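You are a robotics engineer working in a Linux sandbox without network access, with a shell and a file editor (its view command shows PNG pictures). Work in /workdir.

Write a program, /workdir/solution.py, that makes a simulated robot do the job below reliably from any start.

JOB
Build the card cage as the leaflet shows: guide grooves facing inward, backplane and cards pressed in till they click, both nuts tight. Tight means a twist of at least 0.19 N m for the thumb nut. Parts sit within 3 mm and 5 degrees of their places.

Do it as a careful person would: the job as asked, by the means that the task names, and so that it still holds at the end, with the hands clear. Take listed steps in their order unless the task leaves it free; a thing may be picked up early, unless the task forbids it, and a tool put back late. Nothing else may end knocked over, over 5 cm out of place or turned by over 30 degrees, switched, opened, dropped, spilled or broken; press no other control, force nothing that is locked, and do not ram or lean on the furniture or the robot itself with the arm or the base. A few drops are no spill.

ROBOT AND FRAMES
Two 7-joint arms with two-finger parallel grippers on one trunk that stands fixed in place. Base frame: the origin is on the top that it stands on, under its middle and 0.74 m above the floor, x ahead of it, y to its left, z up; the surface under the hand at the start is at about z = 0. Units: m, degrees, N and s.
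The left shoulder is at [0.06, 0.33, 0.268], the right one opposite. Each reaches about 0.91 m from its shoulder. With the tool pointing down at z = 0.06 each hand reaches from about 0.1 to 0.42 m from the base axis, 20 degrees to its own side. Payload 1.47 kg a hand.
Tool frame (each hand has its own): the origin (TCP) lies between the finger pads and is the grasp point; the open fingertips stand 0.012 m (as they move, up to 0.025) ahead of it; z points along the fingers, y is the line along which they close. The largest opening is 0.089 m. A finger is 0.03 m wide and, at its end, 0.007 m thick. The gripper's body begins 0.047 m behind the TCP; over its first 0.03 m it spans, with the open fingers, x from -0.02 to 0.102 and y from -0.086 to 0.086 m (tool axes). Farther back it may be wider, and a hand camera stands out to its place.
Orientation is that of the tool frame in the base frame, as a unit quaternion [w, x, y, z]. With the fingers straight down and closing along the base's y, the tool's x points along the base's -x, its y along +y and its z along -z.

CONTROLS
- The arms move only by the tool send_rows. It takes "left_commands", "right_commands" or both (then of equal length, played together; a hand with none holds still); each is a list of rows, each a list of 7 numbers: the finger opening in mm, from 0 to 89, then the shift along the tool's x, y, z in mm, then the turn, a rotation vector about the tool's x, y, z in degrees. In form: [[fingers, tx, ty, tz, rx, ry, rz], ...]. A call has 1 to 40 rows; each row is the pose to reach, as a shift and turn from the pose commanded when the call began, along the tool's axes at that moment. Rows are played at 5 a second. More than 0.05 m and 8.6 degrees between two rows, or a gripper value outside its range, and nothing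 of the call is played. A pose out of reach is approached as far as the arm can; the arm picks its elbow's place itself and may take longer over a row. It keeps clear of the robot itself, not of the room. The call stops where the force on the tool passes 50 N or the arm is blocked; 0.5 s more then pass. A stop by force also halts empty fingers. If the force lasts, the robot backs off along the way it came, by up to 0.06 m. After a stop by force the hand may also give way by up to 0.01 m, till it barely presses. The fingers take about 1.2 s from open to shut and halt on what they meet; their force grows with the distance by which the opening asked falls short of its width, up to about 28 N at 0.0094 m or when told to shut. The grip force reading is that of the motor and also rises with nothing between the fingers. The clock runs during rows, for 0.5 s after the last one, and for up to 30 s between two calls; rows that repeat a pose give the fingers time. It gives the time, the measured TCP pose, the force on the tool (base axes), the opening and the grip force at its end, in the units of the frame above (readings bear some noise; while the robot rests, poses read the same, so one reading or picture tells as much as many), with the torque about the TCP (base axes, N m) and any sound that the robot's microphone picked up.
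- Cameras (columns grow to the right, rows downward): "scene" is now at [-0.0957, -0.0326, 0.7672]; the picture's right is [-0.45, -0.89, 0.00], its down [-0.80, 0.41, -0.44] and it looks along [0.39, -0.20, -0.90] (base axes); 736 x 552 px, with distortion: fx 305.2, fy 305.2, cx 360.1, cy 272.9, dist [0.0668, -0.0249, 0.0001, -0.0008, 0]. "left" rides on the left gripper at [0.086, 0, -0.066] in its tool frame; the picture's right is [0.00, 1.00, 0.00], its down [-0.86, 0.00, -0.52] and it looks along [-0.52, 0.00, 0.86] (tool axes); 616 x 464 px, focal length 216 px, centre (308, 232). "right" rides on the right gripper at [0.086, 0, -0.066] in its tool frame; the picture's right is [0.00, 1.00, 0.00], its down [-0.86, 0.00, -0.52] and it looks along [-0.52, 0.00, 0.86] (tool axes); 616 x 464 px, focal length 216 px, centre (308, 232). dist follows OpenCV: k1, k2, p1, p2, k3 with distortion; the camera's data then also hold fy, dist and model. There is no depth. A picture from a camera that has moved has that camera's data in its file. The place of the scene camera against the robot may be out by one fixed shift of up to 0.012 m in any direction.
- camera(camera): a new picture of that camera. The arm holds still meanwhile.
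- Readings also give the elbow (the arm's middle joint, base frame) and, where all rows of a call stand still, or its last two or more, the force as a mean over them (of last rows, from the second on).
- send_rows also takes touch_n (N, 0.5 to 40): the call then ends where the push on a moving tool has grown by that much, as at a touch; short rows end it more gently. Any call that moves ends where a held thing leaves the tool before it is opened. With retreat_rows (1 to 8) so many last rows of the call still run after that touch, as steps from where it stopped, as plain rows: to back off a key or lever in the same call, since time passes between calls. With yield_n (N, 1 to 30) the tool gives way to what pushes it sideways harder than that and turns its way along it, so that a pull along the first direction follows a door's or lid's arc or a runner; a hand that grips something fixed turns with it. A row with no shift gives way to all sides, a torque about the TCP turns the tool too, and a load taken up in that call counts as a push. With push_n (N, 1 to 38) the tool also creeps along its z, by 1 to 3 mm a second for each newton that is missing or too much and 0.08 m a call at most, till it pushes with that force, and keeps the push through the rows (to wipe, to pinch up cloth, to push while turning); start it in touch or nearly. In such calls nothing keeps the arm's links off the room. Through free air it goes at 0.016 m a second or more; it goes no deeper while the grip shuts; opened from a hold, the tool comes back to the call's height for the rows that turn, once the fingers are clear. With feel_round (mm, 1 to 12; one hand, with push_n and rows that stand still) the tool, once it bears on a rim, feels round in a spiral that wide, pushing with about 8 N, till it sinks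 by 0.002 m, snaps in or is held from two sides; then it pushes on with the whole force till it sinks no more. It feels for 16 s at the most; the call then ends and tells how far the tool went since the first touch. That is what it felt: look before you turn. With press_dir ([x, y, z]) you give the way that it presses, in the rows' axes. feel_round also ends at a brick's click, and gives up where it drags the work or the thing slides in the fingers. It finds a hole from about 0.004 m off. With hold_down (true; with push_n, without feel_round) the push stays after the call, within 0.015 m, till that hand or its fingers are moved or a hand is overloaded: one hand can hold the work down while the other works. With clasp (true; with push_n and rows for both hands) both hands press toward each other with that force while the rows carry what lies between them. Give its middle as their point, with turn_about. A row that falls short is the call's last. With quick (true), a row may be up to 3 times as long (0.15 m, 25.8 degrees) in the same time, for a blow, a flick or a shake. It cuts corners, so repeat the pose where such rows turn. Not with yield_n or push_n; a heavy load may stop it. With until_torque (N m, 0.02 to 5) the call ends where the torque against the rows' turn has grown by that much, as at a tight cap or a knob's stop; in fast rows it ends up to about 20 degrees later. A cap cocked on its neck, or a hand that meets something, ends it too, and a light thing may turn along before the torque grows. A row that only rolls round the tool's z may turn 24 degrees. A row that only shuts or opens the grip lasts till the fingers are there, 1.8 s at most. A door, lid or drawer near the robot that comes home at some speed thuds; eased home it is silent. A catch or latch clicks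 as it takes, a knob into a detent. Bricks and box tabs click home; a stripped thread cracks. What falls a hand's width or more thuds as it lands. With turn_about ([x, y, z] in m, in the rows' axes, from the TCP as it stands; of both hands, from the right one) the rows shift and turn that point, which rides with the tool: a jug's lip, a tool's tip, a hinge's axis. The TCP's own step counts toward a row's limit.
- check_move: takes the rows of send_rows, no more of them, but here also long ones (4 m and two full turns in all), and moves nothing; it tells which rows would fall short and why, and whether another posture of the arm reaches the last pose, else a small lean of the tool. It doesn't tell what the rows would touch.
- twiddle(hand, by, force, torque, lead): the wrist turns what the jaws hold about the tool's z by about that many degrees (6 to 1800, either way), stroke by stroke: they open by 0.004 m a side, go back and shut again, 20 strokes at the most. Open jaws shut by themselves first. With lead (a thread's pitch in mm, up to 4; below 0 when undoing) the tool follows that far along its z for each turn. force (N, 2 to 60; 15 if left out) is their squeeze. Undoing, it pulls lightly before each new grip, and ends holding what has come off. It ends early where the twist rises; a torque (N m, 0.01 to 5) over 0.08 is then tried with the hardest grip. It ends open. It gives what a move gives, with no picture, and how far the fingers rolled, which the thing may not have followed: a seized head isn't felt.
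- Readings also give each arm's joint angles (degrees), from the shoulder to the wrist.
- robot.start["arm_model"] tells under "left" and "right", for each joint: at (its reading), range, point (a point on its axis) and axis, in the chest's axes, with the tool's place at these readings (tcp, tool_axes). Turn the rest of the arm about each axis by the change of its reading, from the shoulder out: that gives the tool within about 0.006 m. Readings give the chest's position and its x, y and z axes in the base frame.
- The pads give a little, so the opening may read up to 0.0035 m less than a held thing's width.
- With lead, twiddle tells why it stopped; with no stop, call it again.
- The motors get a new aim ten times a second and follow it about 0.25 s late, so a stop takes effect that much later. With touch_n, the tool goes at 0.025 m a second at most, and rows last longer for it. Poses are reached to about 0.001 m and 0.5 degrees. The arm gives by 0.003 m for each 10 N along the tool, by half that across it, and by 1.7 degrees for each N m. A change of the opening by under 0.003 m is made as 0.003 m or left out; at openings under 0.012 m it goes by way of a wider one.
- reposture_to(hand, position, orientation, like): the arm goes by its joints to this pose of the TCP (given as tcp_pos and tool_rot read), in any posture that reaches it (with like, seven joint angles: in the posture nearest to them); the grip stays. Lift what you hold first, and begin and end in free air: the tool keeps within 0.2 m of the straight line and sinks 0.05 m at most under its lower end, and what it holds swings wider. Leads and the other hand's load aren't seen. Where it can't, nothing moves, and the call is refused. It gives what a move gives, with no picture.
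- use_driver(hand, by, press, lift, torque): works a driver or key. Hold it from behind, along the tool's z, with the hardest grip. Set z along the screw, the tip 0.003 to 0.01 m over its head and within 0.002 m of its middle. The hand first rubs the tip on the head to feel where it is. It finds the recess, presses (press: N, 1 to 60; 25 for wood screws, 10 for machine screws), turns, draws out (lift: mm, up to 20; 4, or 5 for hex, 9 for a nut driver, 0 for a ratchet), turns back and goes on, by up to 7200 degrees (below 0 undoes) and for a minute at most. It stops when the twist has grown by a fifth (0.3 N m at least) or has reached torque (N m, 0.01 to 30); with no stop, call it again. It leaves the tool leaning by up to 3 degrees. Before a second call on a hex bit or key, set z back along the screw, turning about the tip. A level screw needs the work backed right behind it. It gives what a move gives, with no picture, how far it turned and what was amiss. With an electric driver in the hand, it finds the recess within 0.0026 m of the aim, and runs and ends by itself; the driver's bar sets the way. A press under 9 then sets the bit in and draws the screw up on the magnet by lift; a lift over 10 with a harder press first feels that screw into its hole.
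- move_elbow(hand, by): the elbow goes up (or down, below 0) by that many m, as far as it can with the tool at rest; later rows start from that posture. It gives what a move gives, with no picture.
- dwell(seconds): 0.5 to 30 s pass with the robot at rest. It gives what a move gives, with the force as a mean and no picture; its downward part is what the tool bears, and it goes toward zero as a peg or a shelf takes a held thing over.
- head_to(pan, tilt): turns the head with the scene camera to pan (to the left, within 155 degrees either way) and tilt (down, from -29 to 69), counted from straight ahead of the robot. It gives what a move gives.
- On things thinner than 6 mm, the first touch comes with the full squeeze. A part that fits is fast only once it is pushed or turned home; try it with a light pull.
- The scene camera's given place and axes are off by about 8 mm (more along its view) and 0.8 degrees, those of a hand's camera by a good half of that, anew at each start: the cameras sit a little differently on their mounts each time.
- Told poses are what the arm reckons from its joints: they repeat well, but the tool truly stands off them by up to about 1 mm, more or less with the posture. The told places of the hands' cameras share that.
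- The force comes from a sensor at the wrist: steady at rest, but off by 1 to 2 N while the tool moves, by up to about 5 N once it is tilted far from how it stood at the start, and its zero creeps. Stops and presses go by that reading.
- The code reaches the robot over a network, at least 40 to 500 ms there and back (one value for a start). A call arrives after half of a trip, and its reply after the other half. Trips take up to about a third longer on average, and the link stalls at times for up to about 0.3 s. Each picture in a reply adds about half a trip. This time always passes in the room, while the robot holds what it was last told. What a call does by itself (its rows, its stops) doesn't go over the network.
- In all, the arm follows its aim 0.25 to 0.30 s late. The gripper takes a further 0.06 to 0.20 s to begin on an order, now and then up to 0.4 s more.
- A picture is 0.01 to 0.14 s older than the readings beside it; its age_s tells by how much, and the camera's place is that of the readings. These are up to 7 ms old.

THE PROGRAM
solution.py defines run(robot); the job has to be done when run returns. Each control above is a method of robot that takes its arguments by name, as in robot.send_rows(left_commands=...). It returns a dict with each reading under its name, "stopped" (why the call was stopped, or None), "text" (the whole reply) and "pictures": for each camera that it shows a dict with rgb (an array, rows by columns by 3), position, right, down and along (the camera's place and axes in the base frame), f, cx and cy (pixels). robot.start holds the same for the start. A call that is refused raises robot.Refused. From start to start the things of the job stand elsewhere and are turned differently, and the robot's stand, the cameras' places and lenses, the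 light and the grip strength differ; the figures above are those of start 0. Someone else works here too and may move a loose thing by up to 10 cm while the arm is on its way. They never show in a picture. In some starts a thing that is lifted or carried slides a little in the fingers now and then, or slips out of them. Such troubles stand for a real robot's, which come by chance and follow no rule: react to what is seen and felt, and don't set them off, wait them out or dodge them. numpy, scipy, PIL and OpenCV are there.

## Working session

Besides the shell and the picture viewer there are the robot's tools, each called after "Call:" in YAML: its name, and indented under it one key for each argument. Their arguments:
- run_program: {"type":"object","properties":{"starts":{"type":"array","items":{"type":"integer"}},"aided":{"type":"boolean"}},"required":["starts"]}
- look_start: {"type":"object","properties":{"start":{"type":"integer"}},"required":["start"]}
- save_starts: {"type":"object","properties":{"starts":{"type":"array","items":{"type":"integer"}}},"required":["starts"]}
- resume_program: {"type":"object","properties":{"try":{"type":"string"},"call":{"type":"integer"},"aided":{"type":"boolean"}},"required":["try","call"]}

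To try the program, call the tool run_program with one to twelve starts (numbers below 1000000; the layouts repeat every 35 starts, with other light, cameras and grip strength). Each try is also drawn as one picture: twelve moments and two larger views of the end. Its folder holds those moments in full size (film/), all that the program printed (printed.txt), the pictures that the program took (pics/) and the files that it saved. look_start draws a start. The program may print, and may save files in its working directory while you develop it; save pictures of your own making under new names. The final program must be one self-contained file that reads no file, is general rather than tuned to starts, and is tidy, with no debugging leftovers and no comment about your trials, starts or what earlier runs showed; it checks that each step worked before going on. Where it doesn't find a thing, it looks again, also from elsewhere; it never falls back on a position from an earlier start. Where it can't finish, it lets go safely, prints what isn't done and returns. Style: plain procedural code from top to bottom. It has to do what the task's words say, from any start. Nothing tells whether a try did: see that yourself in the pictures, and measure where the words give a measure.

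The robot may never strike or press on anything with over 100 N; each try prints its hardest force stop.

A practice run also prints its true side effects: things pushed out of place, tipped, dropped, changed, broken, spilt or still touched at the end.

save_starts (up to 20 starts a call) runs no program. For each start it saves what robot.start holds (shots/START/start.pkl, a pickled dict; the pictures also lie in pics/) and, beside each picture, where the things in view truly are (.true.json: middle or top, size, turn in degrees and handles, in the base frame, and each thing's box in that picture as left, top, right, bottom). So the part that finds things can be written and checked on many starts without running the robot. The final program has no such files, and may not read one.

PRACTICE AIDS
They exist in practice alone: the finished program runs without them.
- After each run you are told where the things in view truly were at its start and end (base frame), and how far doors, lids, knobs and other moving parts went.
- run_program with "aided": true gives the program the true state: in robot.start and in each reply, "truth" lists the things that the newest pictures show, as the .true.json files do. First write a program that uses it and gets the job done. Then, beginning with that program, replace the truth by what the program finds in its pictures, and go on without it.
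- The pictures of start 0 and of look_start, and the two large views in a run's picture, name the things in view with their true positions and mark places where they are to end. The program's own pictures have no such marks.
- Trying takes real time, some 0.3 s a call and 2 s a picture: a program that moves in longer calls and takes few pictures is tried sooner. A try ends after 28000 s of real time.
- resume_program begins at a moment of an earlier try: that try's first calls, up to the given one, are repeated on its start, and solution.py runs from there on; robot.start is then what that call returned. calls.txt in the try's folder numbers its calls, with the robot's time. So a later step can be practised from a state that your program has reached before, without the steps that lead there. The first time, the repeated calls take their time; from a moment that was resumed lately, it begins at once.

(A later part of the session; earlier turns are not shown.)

```bash
cd /workdir && ls && wc -l src/*.py
```

```text
__pycache__
build.py
dev
mk.sh
pics
runs
shots
solution.py
src
src_v0
src_v1
src_v2
src_v3
start0
tools_common.py
   56 src/a_geom.py
  180 src/b_shape.py
   78 src/c_arm.py
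  195 src/d_see.py
  103 src/e_find.py
   59 src/f_world.py
  179 src/g_plan.py
  157 src/h_move.py
  165 src/i_know.py
  328 src/j_work.py
 1500 total
```

```bash
cd /workdir && cat src/j_work.py
```

```text
# ---------------------------------------------------------------- the steps of the job
# For each kind of part: its height; how far above its seat it meets the cage; below which height it is caught
# and may be pushed on; how far above the seat it is let down to; and below which height it counts as in.

FITS = {'backplane': (15, 14.5, 10, -1, 4), 'guide': (88, 19.5, 20, -2.5, 8), 'card': (97, 67, 63.5, -1, 9),
        'bar': (12, 25, 21.5, 13.5, 17.5), 'nut': (14, 13, 0, 3, 10)}
NUDGES = ((0, 0), (0, 0), (0, 1), (0, -1), (1, 0), (-1, 0), (1.3, 1.3), (-1.3, -1.3), (1.3, -1.3), (-1.3, 1.3))


def has_hold(hand):
    return -3.5 < gap_of(hand) - state['way']['width'] < 2.5


def check_hold(hand):
    if not has_hold(hand):
        raise RuntimeError(f'the {hand} hand has no proper hold')


def tool_for(hand, T):
    """The pose of the tool that brings its load to this pose."""
    return T @ inv(things[load_of(hand)]['pose'])


def choose_way(name):
    """Plans how to bring the part to its seat: directly or, if it lies badly, to a better spot first."""
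    goals, lift = [where('cage') @ T for T in seats(name)], max(FITS[kind(name)][3], 0)
    way = plan(name, goals, lift)
    if way['cost'] > 80 and not things[name]['base']:
        way = min(way, plan_relay(name, goals, lift), key=lambda choice: choice['cost'])
    if way['cost'] == np.inf:
        raise RuntimeError(f'no hand can bring the {name} to its seat')
    _log('PLAN', name, way['hand'], round(way['cost']), twist(way['grip']), bearing(way['hand'], way['start']), bearing(way['hand'], way['goal']), way.get('relay', ''))
    state['way'] = {**way, 'seat': inv(where('cage')) @ way['goal']}
    put(name, way['start'], things[name]['base'])
    return way['hand'], way['grip'], way['width']


def fetch(name):
    """Comes down on the part from above, grips it and lifts it."""
    base = things[name]['base']
    for _ in range(4):
        hand, grip, width = choose_way(name)
        go(hand, raised(where(name) @ grip, hand_blocks(width + CLEARANCE)))
        if base or is_in_place(name, look(hand)):
            break
    things[name]['tried'].append((hand, state['way']['number']))
    hover = FITS[kind(name)][0] + 12 - carry(grip, [(x, 0, fingertip(width)) for x in (-15, 15)])[:, 2].min()
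    move(hand, raised(where(name) @ grip, hand_blocks(width + CLEARANCE)), gap=width + CLEARANCE)
    if move(hand, moved(where(name) @ grip, (0, 0, hover)), rests=1):
        raise RuntimeError(f'the fingers met something at the {name}')
    view = look(hand)
    if refit(base or name, view, 3) < 0.5 or (base and refit_rider(name, view, (0.5, 0.5, 0.3, 0.3, 0.3, 0.5)) < 0.4):
        raise RuntimeError(f'the {name} is not where it was')
    T = where(name) @ grip
    if move(hand, moved(T, (0, 0, hover - 4)), T, rests=1, touch=5):
        if where(hand)[2, 3] > T[2, 3] + 2:
            raise RuntimeError(f'the fingers met something at the {name}')
        move(hand, moved(aim_of(hand), (0, 0, 1.2)))
    x, _, z, _, tip, _ = twist(inv(where(hand)) @ T)
    move(hand, gap=0)
    check_hold(hand)
    gripped = pose(x, 0, z, 0, tip, 0) @ inv(grip)
    things[name].update(base=hand, pose=gripped, gripped=gripped, origin=(base, things[name]['pose']))
    rise(hand)
    check_hold(hand)


def let_go(hand, base, T):
    """Opens the fingers and draws them up from the part, which then stands at this pose on the base."""
    move(hand, gap=state['way']['width'] + CLEARANCE)
    things[load_of(hand)].update(base=base, pose=T)
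    move(hand, moved(aim_of(hand), (0, 0, 6)), moved(aim_of(hand), (0, 0, 34)), rests=1)


def set_down(hand, base, T):
    """Lowers the load to this pose on the base, outside the cage."""
    go(hand, raised(tool_for(hand, where(base) @ T), loaded_hand(hand)))
    check_hold(hand)
    refit_load(hand, look(hand))
    goal = tool_for(hand, where(base) @ T)
    move(hand, raised(goal, loaded_hand(hand), 100 if base else 30))
    move(hand, moved(goal, (0, 0, -1)), touch=8)
    let_go(hand, base, T)
    rise(hand)


def way_in(hand, name, goal):
    """The tool's poses by which its load goes in; a card goes one corner first, leaning as suits the arm."""
    _, entry, _, depth, _ = FITS[kind(name)]
    if kind(name) != 'card':
        return [tool_for(hand, goal @ pose(z=z)) for z in (entry + 5, depth)]
    steps = ((-1.6, 5, 5), (-1.6, -3, 5), (0.9, -3, 5), (0.9, -4, 2.5), (0.9, -6, 0), (0, -10, 0), (0, depth - entry, 0))
    ways = [[tool_for(hand, goal @ pose(0, side * (50 + y), entry + 9 + z, -side * tilt) @ pose(0, -50 * side, -9))
             for y, z, tilt in steps] for side in (1, -1)]
    return min(ways, key=lambda way: strain(hand, way[1], 13, obstacles(name)))


def let_in(hand, name, seat, high_view):
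    """Lines the part up over its seat and lets it down, trying a little to the sides where it catches."""
    _, entry, caught, depth, inside = FITS[kind(name)]
    for nudge in NUDGES:
        move(hand, tool_for(hand, where('cage') @ seat @ pose(z=entry + 11)), rests=2)
        view = look(hand)
        if refit('cage', view, 1.5) < 0.45 and refit('cage', view, 5) < 0.5:
            raise RuntimeError('the cage is not where it was')
        check_hold(hand)
        refit_load(hand, view, [high_view])
        state['tare'] = sensed(hand, 'wrist_force')
        goal = where('cage') @ seat @ pose(*nudge)
        move(hand, *way_in(hand, name, goal), touch=3.5)
        for push in (6, 9):
            height = (inv(goal) @ where(name))[2, 3]
            if depth + 5 < height < caught:
                _log('   push on', name, twist(inv(goal) @ where(name)))
                move(hand, moved(aim_of(hand), (0, 0, depth - height)), touch=push)
        _log('   let in', name, nudge, twist(inv(goal) @ where(name)))
        if (inv(goal) @ where(name))[2, 3] < inside:
            return
        move(hand, moved(aim_of(hand), (0, 0, 4)), *[tool_for(hand, goal @ pose(z=entry + z)) for z in (11, 50)], rests=1)
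        high_view = look(hand)
    raise RuntimeError(f'the {name} does not go in')


def press(hand, name):
    """Pushes the part down ever harder, giving way sideways, till it clicks."""
    start = aim_of(hand)
    for push in (10, 18, 24, 29, 34, 38, 42):
        if state['clicks'] == 0:
            x, y, z = sensed(hand, 'wrist_force') - state['tare']
            move(hand, moved(aim_of(hand), (0.15 * x, 0.15 * y, (z - push) / 2.7)), rests=2)
            _log('   press', push, twist(inv(where('cage') @ state['way']['seat']) @ where(name)))
    move(hand, moved(start, where(hand)[:3, 3] - start[:3, 3]))
    if state['clicks'] == 0:
        raise RuntimeError(f'the {name} does not click')


def is_seated(name, view):
    """Whether the picture shows the part at its pose in the cage, and no higher."""
    T = things[name]['pose']
    refit('cage', view, 1.5)
    refit_slide(name, [view], where(name), ((3, 0), (8, 0)))
    match = refit_rider(name, view, (1, 1, 1, 0.7, 0.7, 0.7))
    found, things[name]['pose'] = things[name]['pose'], T
    return match > 0.33 and is_near(T, found, 3.5, 4)


def place(hand, name):
    """Carries the load to the cage and puts it into its seat."""
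    seat = state['way']['seat']
    for _ in range(4):
        go(hand, raised(tool_for(hand, where('cage') @ seat), loaded_hand(hand)))
        check_hold(hand)
        view = look(hand)
        if is_in_place('cage', view):
            break
    refit_load(hand, view)
    move(hand, raised(tool_for(hand, where('cage') @ seat), loaded_hand(hand)))
    state['clicks'] = 0
    let_in(hand, name, seat, view)
    if kind(name) in ('backplane', 'card'):
        press(hand, name)
    let_go(hand, 'cage', seat @ pose(z=6.5 * (name in NUTS)))
    things[name]['seated'] = is_seated(name, look(hand)) or state['clicks'] > 0
    recolour_cage()
    rise(hand)
    if not things[name]['seated']:
        raise RuntimeError(f'the {name} is not seen in its seat')


def make_room():
    """Drags the empty chassis a little, lifting it by a socket, if a stud stands too near an arm's column."""
    for _ in range(4):
        if (way := plan_shift()) is None:
            return
        hand, grip, shift = way
        _log('SHIFT', hand, twist(grip), shift)
        go(hand, raised(where('cage') @ grip, hand_blocks(32)))
        if not is_in_place('cage', look(hand)):
            continue
        move(hand, moved(where('cage') @ grip, (0, 0, 120)), gap=32, rests=2)
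        if refit('cage', look(hand), 3) > 0.5:
            T = where('cage') @ grip
            if not move(hand, moved(T, (0, 0, 20)), T, touch=5):
                move(hand, gap=0)
                drag = [moved(T, share * (shift + 6 * unit(shift)) + (0, 0, 6)) for share in np.linspace(0, 1, 22)]
                move(hand, moved(T, (0, 0, 3)), drag[0], *drag, moved(T, shift + 3 * unit(shift) + (0, 0, 1)), rests=2)
                put('cage', moved(where('cage'), 0.9 * shift))
                move(hand, gap=32)
        rise(hand)
        is_in_place('cage', look(hand))


def plan_twist(name):
    """The hand and pose from which the nut can be turned through a whole stroke."""
    room, (x, y, z) = obstacles(name), where(name)[:3, 3]
    choices = []
    for hand in HANDS:
        for roll in range(-160, 11, 10):
            T = downward(x, y, z + 3 + fingertip(25), bearing(hand, where(name))[1] + 180 - roll)
            cost = max(strain(hand, T @ pose(rz=turn), 39, room) for turn in range(0, 151, 30))
            choices.append((cost + 10 * (hand in state['parked']), hand, T))
    return min(choices, key=lambda choice: choice[0])


def tighten(name):
    """Turns the nut down till the twist rises."""
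    cost, hand, T = plan_twist(name)
    _log('TWIST', name, hand, cost, bearing(hand, T))
    if cost == np.inf:
        raise RuntimeError(f'no hand can turn the {name}')
    grip = inv(where(name)) @ T
    go(hand, raised(T, hand_blocks(39)))
    move(hand, moved(T, (0, 0, 30)), gap=39, rests=2)
    if refit('cage', look(hand), 3) < 0.5:
        raise RuntimeError('the cage is not where it was')
    T = where(name) @ grip
    if move(hand, moved(T, (0, 0, 24)), T, touch=5):
        raise RuntimeError(f'the fingers met something at the {name}')
    for _ in range(4):
        start = sensed(hand, 'joint angles')[6]
        stop = use('twiddle', hand=hand, by=1800, lead=1.0, torque=0.28)
        state['aim'][hand] = reading(hand)
        things[name]['pose'][2, 3] += (where(hand) @ inv(grip))[2, 3] - where(name)[2, 3]
        _log('   nut height', things[name]['pose'][2, 3])
        if stop:
            break
        back = (start - sensed(hand, 'joint angles')[6]) * MIRROR[hand][6]
        move(hand, aim_of(hand) @ pose(rz=back / 2), aim_of(hand) @ pose(rz=back), gap=39, turn=20)
        move(hand, where(name) @ grip)
    move(hand, gap=39)
    rise(hand)
    view = look(hand)
    refit('cage', view, 3)
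    refit_rider(name, view, (0.3, 0.3, 2.5, 0, 0, 0))
    if 'torque' not in stop or things[name]['pose'][2, 3] > seats(name)[0][2, 3] + 2.5:
        raise RuntimeError(f'the {name} is not down and tight')


def recover(name, failures):
    """Frees the working hand after a step has gone amiss, and finds out where the part is."""
    hand = next(hand for hand in HANDS if hand not in state['parked'])
    move(hand, rests=4)
    if load_of(hand) and has_hold(hand):
        rise(hand)
        if failures % 2 == 0:
            set_down(hand, *things[name]['origin'])
        return
    places = [(things[name]['base'], things[name]['pose'])]
    if load_of(hand) or not is_known(name):
        _log('LOST', name, twist(where(name)))
        places = [things[name]['origin'], ('cage', state['way']['seat'] @ pose(z=6.5 * (name in NUTS)))]
        put(name, NOWHERE)
    move(hand, gap=min(max(gap_of(hand) + 8, 26), 89))
    rise(hand)
    if not things[name]['seated']:
        locate(name, [place for place in places if place[0]])


def install(name):
    """Does the step of the leaflet for this part, anew where it goes amiss; tells whether it got done."""
    for failures in range(7):
        try:
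            if failures:
                recover(name, failures)
            while not things[name]['seated']:
                if things[name]['base'] not in HANDS:
                    if name == 'backplane':
                        make_room()
                    fetch(name)
                if 'relay' in state['way']:
                    set_down(things[name]['base'], None, state['way']['goal'])
                else:
                    place(things[name]['base'], name)
            if name in NUTS:
                tighten(name)
            return True
        except RuntimeError as trouble:
            print(f'{name}: {trouble}')
            _log('TROUBLE', name, trouble)
    return False


def begin(robot):
    """Raises the hands and finds the things; tells whether all are found."""
    state.update(robot=robot, clicks=0, parked=set(), tool={}, offsets={hand: [] for hand in HANDS})
    note_reply(robot.start)
    state.update(aim={hand: reading(hand) for hand in HANDS}, gap={hand: 89 for hand in HANDS})
    for _ in range(3):
        try:
            for hand in HANDS:
                move(hand, moved(aim_of(hand), (0, 0, max(HIGH - aim_of(hand)[2, 3], 0))))
            survey()
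            return True
        except RuntimeError as trouble:
            print(f'looking round: {trouble}')
            _log('TROUBLE survey', trouble)
    return False


def clear_hand(hand):
    """Puts back what the hand still holds, or else lays it down where it is, and takes the hand up."""
    if load_of(hand) and has_hold(hand):
        try:
            set_down(hand, *things[load_of(hand)]['origin'])
        except RuntimeError:
            move(hand, moved(aim_of(hand), (0, 0, -aim_of(hand)[2, 3])), touch=5)
    move(hand, gap=min(max(gap_of(hand) + 8, 26), 89))
    rise(hand)
    move(hand, moved(aim_of(hand), (0, 0, np.clip(HIGH - aim_of(hand)[2, 3], 0, 100))))


def run(robot):
    to_do = ['backplane', *GUIDES, *CARDS, 'bar', *NUTS]
    if begin(robot):
        _skip(to_do)
        while to_do:
            _snap(to_do[0])
            if not install(to_do[0]):
                break
            to_do.pop(0)
    for hand in set(HANDS) - state['parked']:
        try:
            clear_hand(hand)
        except RuntimeError as trouble:
            print(f'{hand} hand: {trouble}')
    print('not done: ' + ', '.join(to_do) if to_do else 'the cage is built')
```

```bash
cd /workdir && cat src/a_geom.py src/b_shape.py src/c_arm.py
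```

```text
import cv2
import numpy as np
from scipy.optimize import linear_sum_assignment
from scipy.spatial.transform import Rotation

HANDS = ('left', 'right')


# ---------------------------------------------------------------- frames (mm, degrees, 4 x 4 poses)

def pose(x=0.0, y=0.0, z=0.0, rx=0.0, ry=0.0, rz=0.0):
    """The pose with this shift and this rotation vector."""
    T = np.eye(4)
    T[:3, :3] = cv2.Rodrigues(np.radians([rx, ry, rz], dtype=float))[0]
    T[:3, 3] = x, y, z
    return T


def twist(T):
    """Shift and rotation vector of a pose: the inverse of pose()."""
    return np.r_[T[:3, 3], np.degrees(Rotation.from_matrix(T[:3, :3]).as_rotvec())]


def inv(T):
    U = np.eye(4)
    U[:3, :3] = T[:3, :3].T
    U[:3, 3] = -T[:3, :3].T @ T[:3, 3]
    return U


def carry(T, points):
    return np.asarray(points, float) @ T[:3, :3].T + T[:3, 3]


def moved(T, shift):
    """The pose shifted along the base axes."""
    U = T.copy()
    U[:3, 3] += shift
    return U


def wrap(angle):
    return (angle + 180.0) % 360.0 - 180.0


def yaw_of(T):
    return np.degrees(np.arctan2(T[1, 0] - T[0, 1], T[0, 0] + T[1, 1]))


def unit(v):
    return v / (np.linalg.norm(v, axis=-1, keepdims=True) + 1e-12)


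def downward(x, y, z, heading, lean=0.0):
    """Tool pointing down, its camera looking toward the heading; lean swings the fingers toward it."""
    return pose(x, y, z, rz=heading) @ pose(ry=180.0 - lean)


# ---------------------------------------------------------------- shapes
# A shape has edges, which are fitted to pictures; boxes, which hide edges and must not be run into; and spots
# of colour, by which it is found. An edge is (start, end, normal of its face, shade, radius): shade +1 or -1
# tells that its face is the brighter (in red) or the darker side; with a radius it is a flank of a rod about that line.

def polygon(corners, shade=0):
    corners = np.array(corners, float)
    normal = unit(np.cross(corners, np.roll(corners, -1, 0)).sum(0))
    return [(a, b, normal, shade, 0.0) for a, b in zip(corners, np.roll(corners, -1, 0))]


def patch(axis, side, level, u0, u1, v0, v1, shade=0):
    """A rectangle square to an axis and facing to one side of it."""
    corners = [np.roll([level, u, v], axis) for u, v in ((u0, v0), (u1, v0), (u1, v1), (u0, v1))]
    return polygon(corners[::side], shade)


def lid(x, y, z, width, depth, shade=0):
    return patch(2, 1, z, x - width / 2, x + width / 2, y - depth / 2, y + depth / 2, shade)


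def disc(x, y, z, radius, shade=0):
    angles = np.linspace(0, 2 * np.pi, 17)[:-1]
    return polygon([(x + 1.02 * radius * np.cos(a), y + 1.02 * radius * np.sin(a), z) for a in angles], shade)


def rod(x, y, z0, z1, radius, shade=0):
    return [(np.array([x, y, z0]), np.array([x, y, z1]), np.zeros(3), shade * s, radius * s) for s in (1, -1)]


def box(x, y, z0, z1, width, depth):
    return np.array([[x - width / 2, y - depth / 2, z0], [x + width / 2, y + depth / 2, z1]])


def outline(block, shade=0):
    """The edges of a box, each to be used only where it stands against the background."""
    edges = []
    for axis in range(3):
        u, v = (axis + 1) % 3, (axis + 2) % 3
        for side, level in ((-1, block[0, axis]), (1, block[1, axis])):
            edges += [edge[:4] + (np.nan,) for edge in patch(axis, side, level, *block[:, u], *block[:, v], shade)]
    return edges


def spots(colour, z, xs, ys):
    return colour, z, np.array([(x, y) for x in xs for y in ys], float)


def surround(width, depth):
    """Spots of bare mat round a footprint."""
    xs, ys = np.linspace(-width / 2, width / 2, 9), np.linspace(-depth / 2, depth / 2, 5)
    return 'mat', 3, np.array([(x, y) for x in xs for y in ys if x in xs[[0, -1]] or y in ys[[0, -1]]])


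def shape(edges, boxes, colours=(), step=2.5):
    rows = []
    for a, b, normal, shade, radius in edges:
        count = max(1, int(np.linalg.norm(b - a) / step + 0.37))
        rows += [np.r_[a + (b - a) * (k + 0.5) / count, unit(b - a), normal, shade, radius] for k in range(count)]
    return {'edges': np.array(rows).reshape(-1, 11), 'boxes': np.array(boxes, float), 'colours': colours}


# ---------------------------------------------------------------- the things of the kit
# Each has its origin under its middle. The front of the cage, with the colour marks, is toward -y.

COLOURS = ('red', 'green', 'blue', 'yellow')
SLOTS = (-60, -20, 20, 60)
RACK_SLOTS = (-66, -22, 22, 66)
CONNECTORS = ((-16, 38), (-6, 34), (9, 36), (19, 30))
STUDS = ((-104, 30), (104, 30))


def cage_shape():
    floor = box(0, 0, 0, 6.4, 230, 135.2)
    edges, boxes = [edge for edge in lid(0, 0, 6.4, 224, 135.2) if edge[0][1] == edge[1][1]], [floor]
    for x, y in ((0, 0), (84, 20), (-84, 20), (40, 28), (40, -28), (-40, 28), (-40, -28)):
        edges += disc(x, y, 14, 4, 1)
    for x in SLOTS:
        for y in (-52, 52):
            edges += lid(x, y, 28.5, 20, 18, 1) + lid(x, y, 27, 15, 13, -1)
            boxes.append(box(x, y, 6.4, 26.5, 20, 18))
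    for x, y in STUDS:
        side = np.sign(x)
        wall, post = box(113.6 * side, 0, 0, 82.5, 2.8, 135.2), box(x, y, 6.4, 101.3, 14, 14)
        edges += outline(wall) + lid(x, y, 101.3, 14, 14) + rod(x, y, 105, 125, 3, 1) + disc(x, y, 128, 2.4, 1)
        for vent in range(-50, 11, 10):
            edges += patch(0, -side, 112.2 * side, vent - 2, vent + 2, 29.5, 69, -1)
            edges += patch(0, side, 115 * side, vent - 2, vent + 2, 29.5, 69, -1)
        boxes += [wall, post, box(x, y, 101.3, 127, 4, 4)]
    return shape(edges, boxes, [spots('steel', 3, range(-70, 71, 20), (-16, 16)), spots('black', 26, SLOTS, (-52, 52)),
                                spots('steel', 26, (-40, 0, 40), (-50, 50)), surround(270, 190)])


def board_shape():
    plate = box(0, 0, 0, 2, 184, 78)
    edges, boxes = outline(plate, -1) + disc(84, -20, 2, 3.2) + disc(-84, -20, 2, 3.2), [plate]
    for x, (y, length) in zip(SLOTS, CONNECTORS):
        boxes.append(box(x, y, 2, 15.3, 12, length))
        edges += outline(boxes[-1], 1) + lid(x, y, 13.8, 2.4, length - 5.4, -1) + lid(x + 12, -34, 2.4, 7.3, 7.3, 1)
    light = np.array([(x + dx, y + dy) for x, (y, _) in zip(SLOTS, CONNECTORS) for dx in (-3, 3) for dy in (-10, 0, 10)])
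    return shape(edges, boxes, [spots('black', 3, (-84, -40, 0, 40, 84), (-22, 0, 22)), ('white', 13, light),
                                surround(210, 104)])


def holder_shape():
    plate = box(0, 0, 0, 4, 190, 80)
    boxes = [plate] + [box(x, y, 4, 15.5, 20, 18) for x in SLOTS for y in (-26, 26)]
    return shape(outline(plate, -1) + disc(89, 0, 4.5, 2.8, 1) + disc(-89, 0, 4.5, 2.8, 1), boxes,
                 [spots('black', 3, range(-80, 81, 20), (-30, 0, 30)), spots('white', 88, SLOTS, (-26, 26)),
                  surround(220, 110)])


def guide_shape():
    body = box(0, 0, 0, 88, 14, 12)
    top = [(x, y, 88) for x, y in ((-7, -6), (-3.9, -6), (-3.9, -1), (3.9, -1), (3.9, -6), (7, -6), (7, 6), (-7, 6))]
    flanks = [edge for edge in outline(body, 1) if min(edge[0][2], edge[1][2]) < 88]
    return shape(flanks + polygon(top), [body], step=2.0)


def rack_shape():
    plate = box(0, 0, 0, 4, 203, 117)
    boxes = [plate] + [box(x, 0, 4, 28, 9, 107) for x in RACK_SLOTS]
    return shape(outline(plate, -1) + disc(96, 0, 4.5, 2.8, 1) + disc(-96, 0, 4.5, 2.8, 1), boxes,
                 [spots('vivid', 99, RACK_SLOTS, (-10, 0, 10)), spots('vivid', 88, RACK_SLOTS, (-40,)),
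                  spots('steel', 88, RACK_SLOTS, (34, 42)), surround(240, 150)])


def card_shape():
    boxes = [box(0, 0, 9, 78.5, 1.6, 100), box(0, 0, 78.5, 81.4, 19.5, 107), box(0, 0, 81.4, 97, 12.4, 33.5)]
    return shape(outline(boxes[0]) + outline(boxes[1]) + outline(boxes[2]) + lid(0, -40, 81.4, 14, 16), boxes, step=2.0)


def bar_shape():
    body = box(0, 0, 0, 12, 16, 228)
    return shape(outline(body, -1) + disc(0, 104, 12, 3.7) + disc(0, -104, 12, 3.7), [body],
                 [spots('black', 13, (0,), range(-90, 91, 10)), spots('mat', 3, (-26, 26), range(-100, 101, 20)),
                  spots('black', 13, (-4, 0, 4), (-110, -96, 96, 110)), spots('mat', 13, (-8, 0, 8), (-128, 128))])


def nut_shape():
    return shape(disc(0, 0, 14, 12.5) + disc(0, 0, 14, 3.25, -1) + rod(0, 0, 1, 13, 12.5), [box(0, 0, 0, 13.8, 17, 17)],
                 [spots('yellow', 13, (-5, 5), (-5, 5)), surround(50, 50)], step=1.5)


def easel_shape():
    """The foot of the leaflet, from the middle of its front edge."""
    foot = box(0, 94, 0, 5, 420, 188)
    ends = [spots(colour, 3, [side * x], (6, 12)) for side in (1, -1) for colour, x in (('white', 200), ('mat', 226))]
    return shape(outline(foot), [foot],
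                 [spots('white', 3, range(-190, 191, 20), (12,)), spots('mat', 3, range(-190, 191, 20), (-14,))] + ends)


def sheet_shape():
    sheet = box(0, 150, -3, 0, 420, 300)
    return shape(outline(sheet), [sheet], step=5.0)


def round_boxes(z0, z1, radius):
    return [box(0, 0, z0, z1, a * radius, b * radius) for a, b in ((2, 0.7), (1.55, 1.55), (0.7, 2))]


def fingers_shape(gap):
    """The finger pads as they show in a picture, in the tool frame."""
    tip = fingertip(gap) - 0.9
    pads = [box(0, side * (gap / 2 + 3.5), tip - 35, tip, 29.4, 6.6) for side in (1, -1)]
    edges = [(a, b, *rest) for pad in pads for a, b, *rest in outline(pad, -1)
             if min(a[2], b[2]) == tip or (a[2] != b[2] and a[0] < 0)]
    return shape(edges, pads, step=1.0)


def gripper_boxes(gap):
    """Camera, body, upper links, and for each finger its pad, knuckle and lower link, in the tool frame."""
    tip, half = fingertip(gap), gap / 2
    boxes = [box(70, 0, -100, -47, 64, 44), box(0, 0, -150, -47, 76, 104), box(0, 0, -77, -40, 36, 104 + 0.76 * gap)]
    for side in (1, -1):
        boxes += [box(0, side * (half + 3.5), tip - 37, tip, 30, 7), box(0, side * (half + 10), tip - 55, tip - 30, 32, 20),
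                  box(0, side * (half + 19), tip - 72, tip - 50, 32, 30)]
    return np.array(boxes)


# ---------------------------------------------------------------- the arms

SHOULDER = {'left': np.array([60.0, 330.0, 268.0]), 'right': np.array([60.0, -330.0, 268.0])}
MIRROR = {'left': np.array([-1, 1, -1, 1, -1, 1, -1]), 'right': np.ones(7)}
UPPER_ARM, FOREARM, WRIST = np.array([52.5, 0, 293]), np.array([-77.5, 0, 342.5]), np.array([-76, 0, 246.8])
JOINT_RANGE = np.array([[-150, -108, -100, 34, -85, -60, -166], [150, 115, 100, 179.8, 85, 150, 166]])


def turns(axis, angles):
    """Rotation matrices about the y (1) or z (2) axis; the angles are in radians."""
    R = np.zeros(np.shape(angles) + (3, 3))
    u, v = (axis + 1) % 3, (axis + 2) % 3
    R[..., axis, axis] = 1
    R[..., u, u] = R[..., v, v] = np.cos(angles)
    R[..., v, u] = np.sin(angles)
    R[..., u, v] = -np.sin(angles)
    return R


def tool_at(hand, joints):
    q = np.radians(joints * MIRROR[hand])
    upper = turns(2, q[0]) @ turns(1, q[1]) @ turns(2, q[2])
    fore = upper @ turns(1, q[3])
    wrist = fore @ turns(2, q[4]) @ turns(1, q[5])
    T = np.eye(4)
    T[:3, :3] = wrist @ turns(2, q[6] + np.pi)
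    T[:3, 3] = SHOULDER[hand] + upper @ UPPER_ARM + fore @ FOREARM + wrist @ WRIST
    return T


def postures(hand, T, rolls):
    """The joint angles that give the pose for each angle of the last joint, and how awkward each is."""
    wrist = T[:3, :3] @ turns(2, -np.radians(rolls) - np.pi)
    span = T[:3, 3] - wrist @ WRIST - SHOULDER[hand]
    a, b = np.linalg.norm(UPPER_ARM), np.linalg.norm(FOREARM)
    with np.errstate(invalid='ignore', divide='ignore'):
        q4 = np.arccos(((span ** 2).sum(1) - a * a - b * b) / (2 * a * b))
        q4 += np.arcsin(UPPER_ARM[0] / a) - np.arcsin(FOREARM[0] / b)
        bent = turns(1, -q4) @ UPPER_ARM + FOREARM
        seen = np.einsum('nij,ni->nj', wrist, span)
        q5 = np.arcsin(-seen[:, 1] / bent[:, 0])
    q6 = np.arctan2(bent[:, 0] * np.cos(q5), bent[:, 2]) - np.arctan2(seen[:, 0], seen[:, 2])
    upper = wrist @ turns(1, -q6) @ turns(2, -q5) @ turns(1, -q4)
    side = np.where(upper[:, 2, 0] > 0, -1, 1)
    q1 = np.arctan2(side * upper[:, 1, 2], side * upper[:, 0, 2])
    q2 = side * np.arccos(np.clip(upper[:, 2, 2], -1, 1))
    q3 = np.arctan2(side * upper[:, 2, 1], -side * upper[:, 2, 0])
    q = np.c_[wrap(np.degrees(np.c_[q1, q2, q3, q4, q5, q6])), rolls]
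    fine = ((q >= JOINT_RANGE[0]) & (q <= JOINT_RANGE[1])).all(1)
    return q * MIRROR[hand], np.where(fine, abs(q[:, 2]) + 0.5 * abs(q[:, 4]), np.inf)


def posture(hand, T):
    """The elbow-up posture that holds the tool at the pose, or None."""
    rolls = np.arange(JOINT_RANGE[0, 6], JOINT_RANGE[1, 6] + 1, 2.0)
    q, awkward = postures(hand, T, rolls)
    if np.isfinite(awkward.min()):
        q, awkward = postures(hand, T, rolls[awkward.argmin()] + np.linspace(-2, 2, 81))
    return q[awkward.argmin()] if awkward.min() < 100 else None


def bearing(hand, T):
    """Distance and direction of a pose from the arm's own column."""
    x, y = T[:2, 3] - SHOULDER[hand][:2]
    return np.hypot(x, y), np.degrees(np.arctan2(y, x))


def upright(hand, distance, direction, height, roll=0.0):
    """Tool down at that distance and direction from the column; with no roll the camera looks at the column."""
    x, y = SHOULDER[hand][:2] + distance * np.array([np.cos(np.radians(direction)), np.sin(np.radians(direction))])
    return downward(x, y, height, direction + 180 + roll)


def fingertip(gap):
    """How far the fingertips stand ahead of the tool's origin."""
    return np.sqrt(55.0 ** 2 - (gap / 2 - 8.95) ** 2) - 30.04
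```

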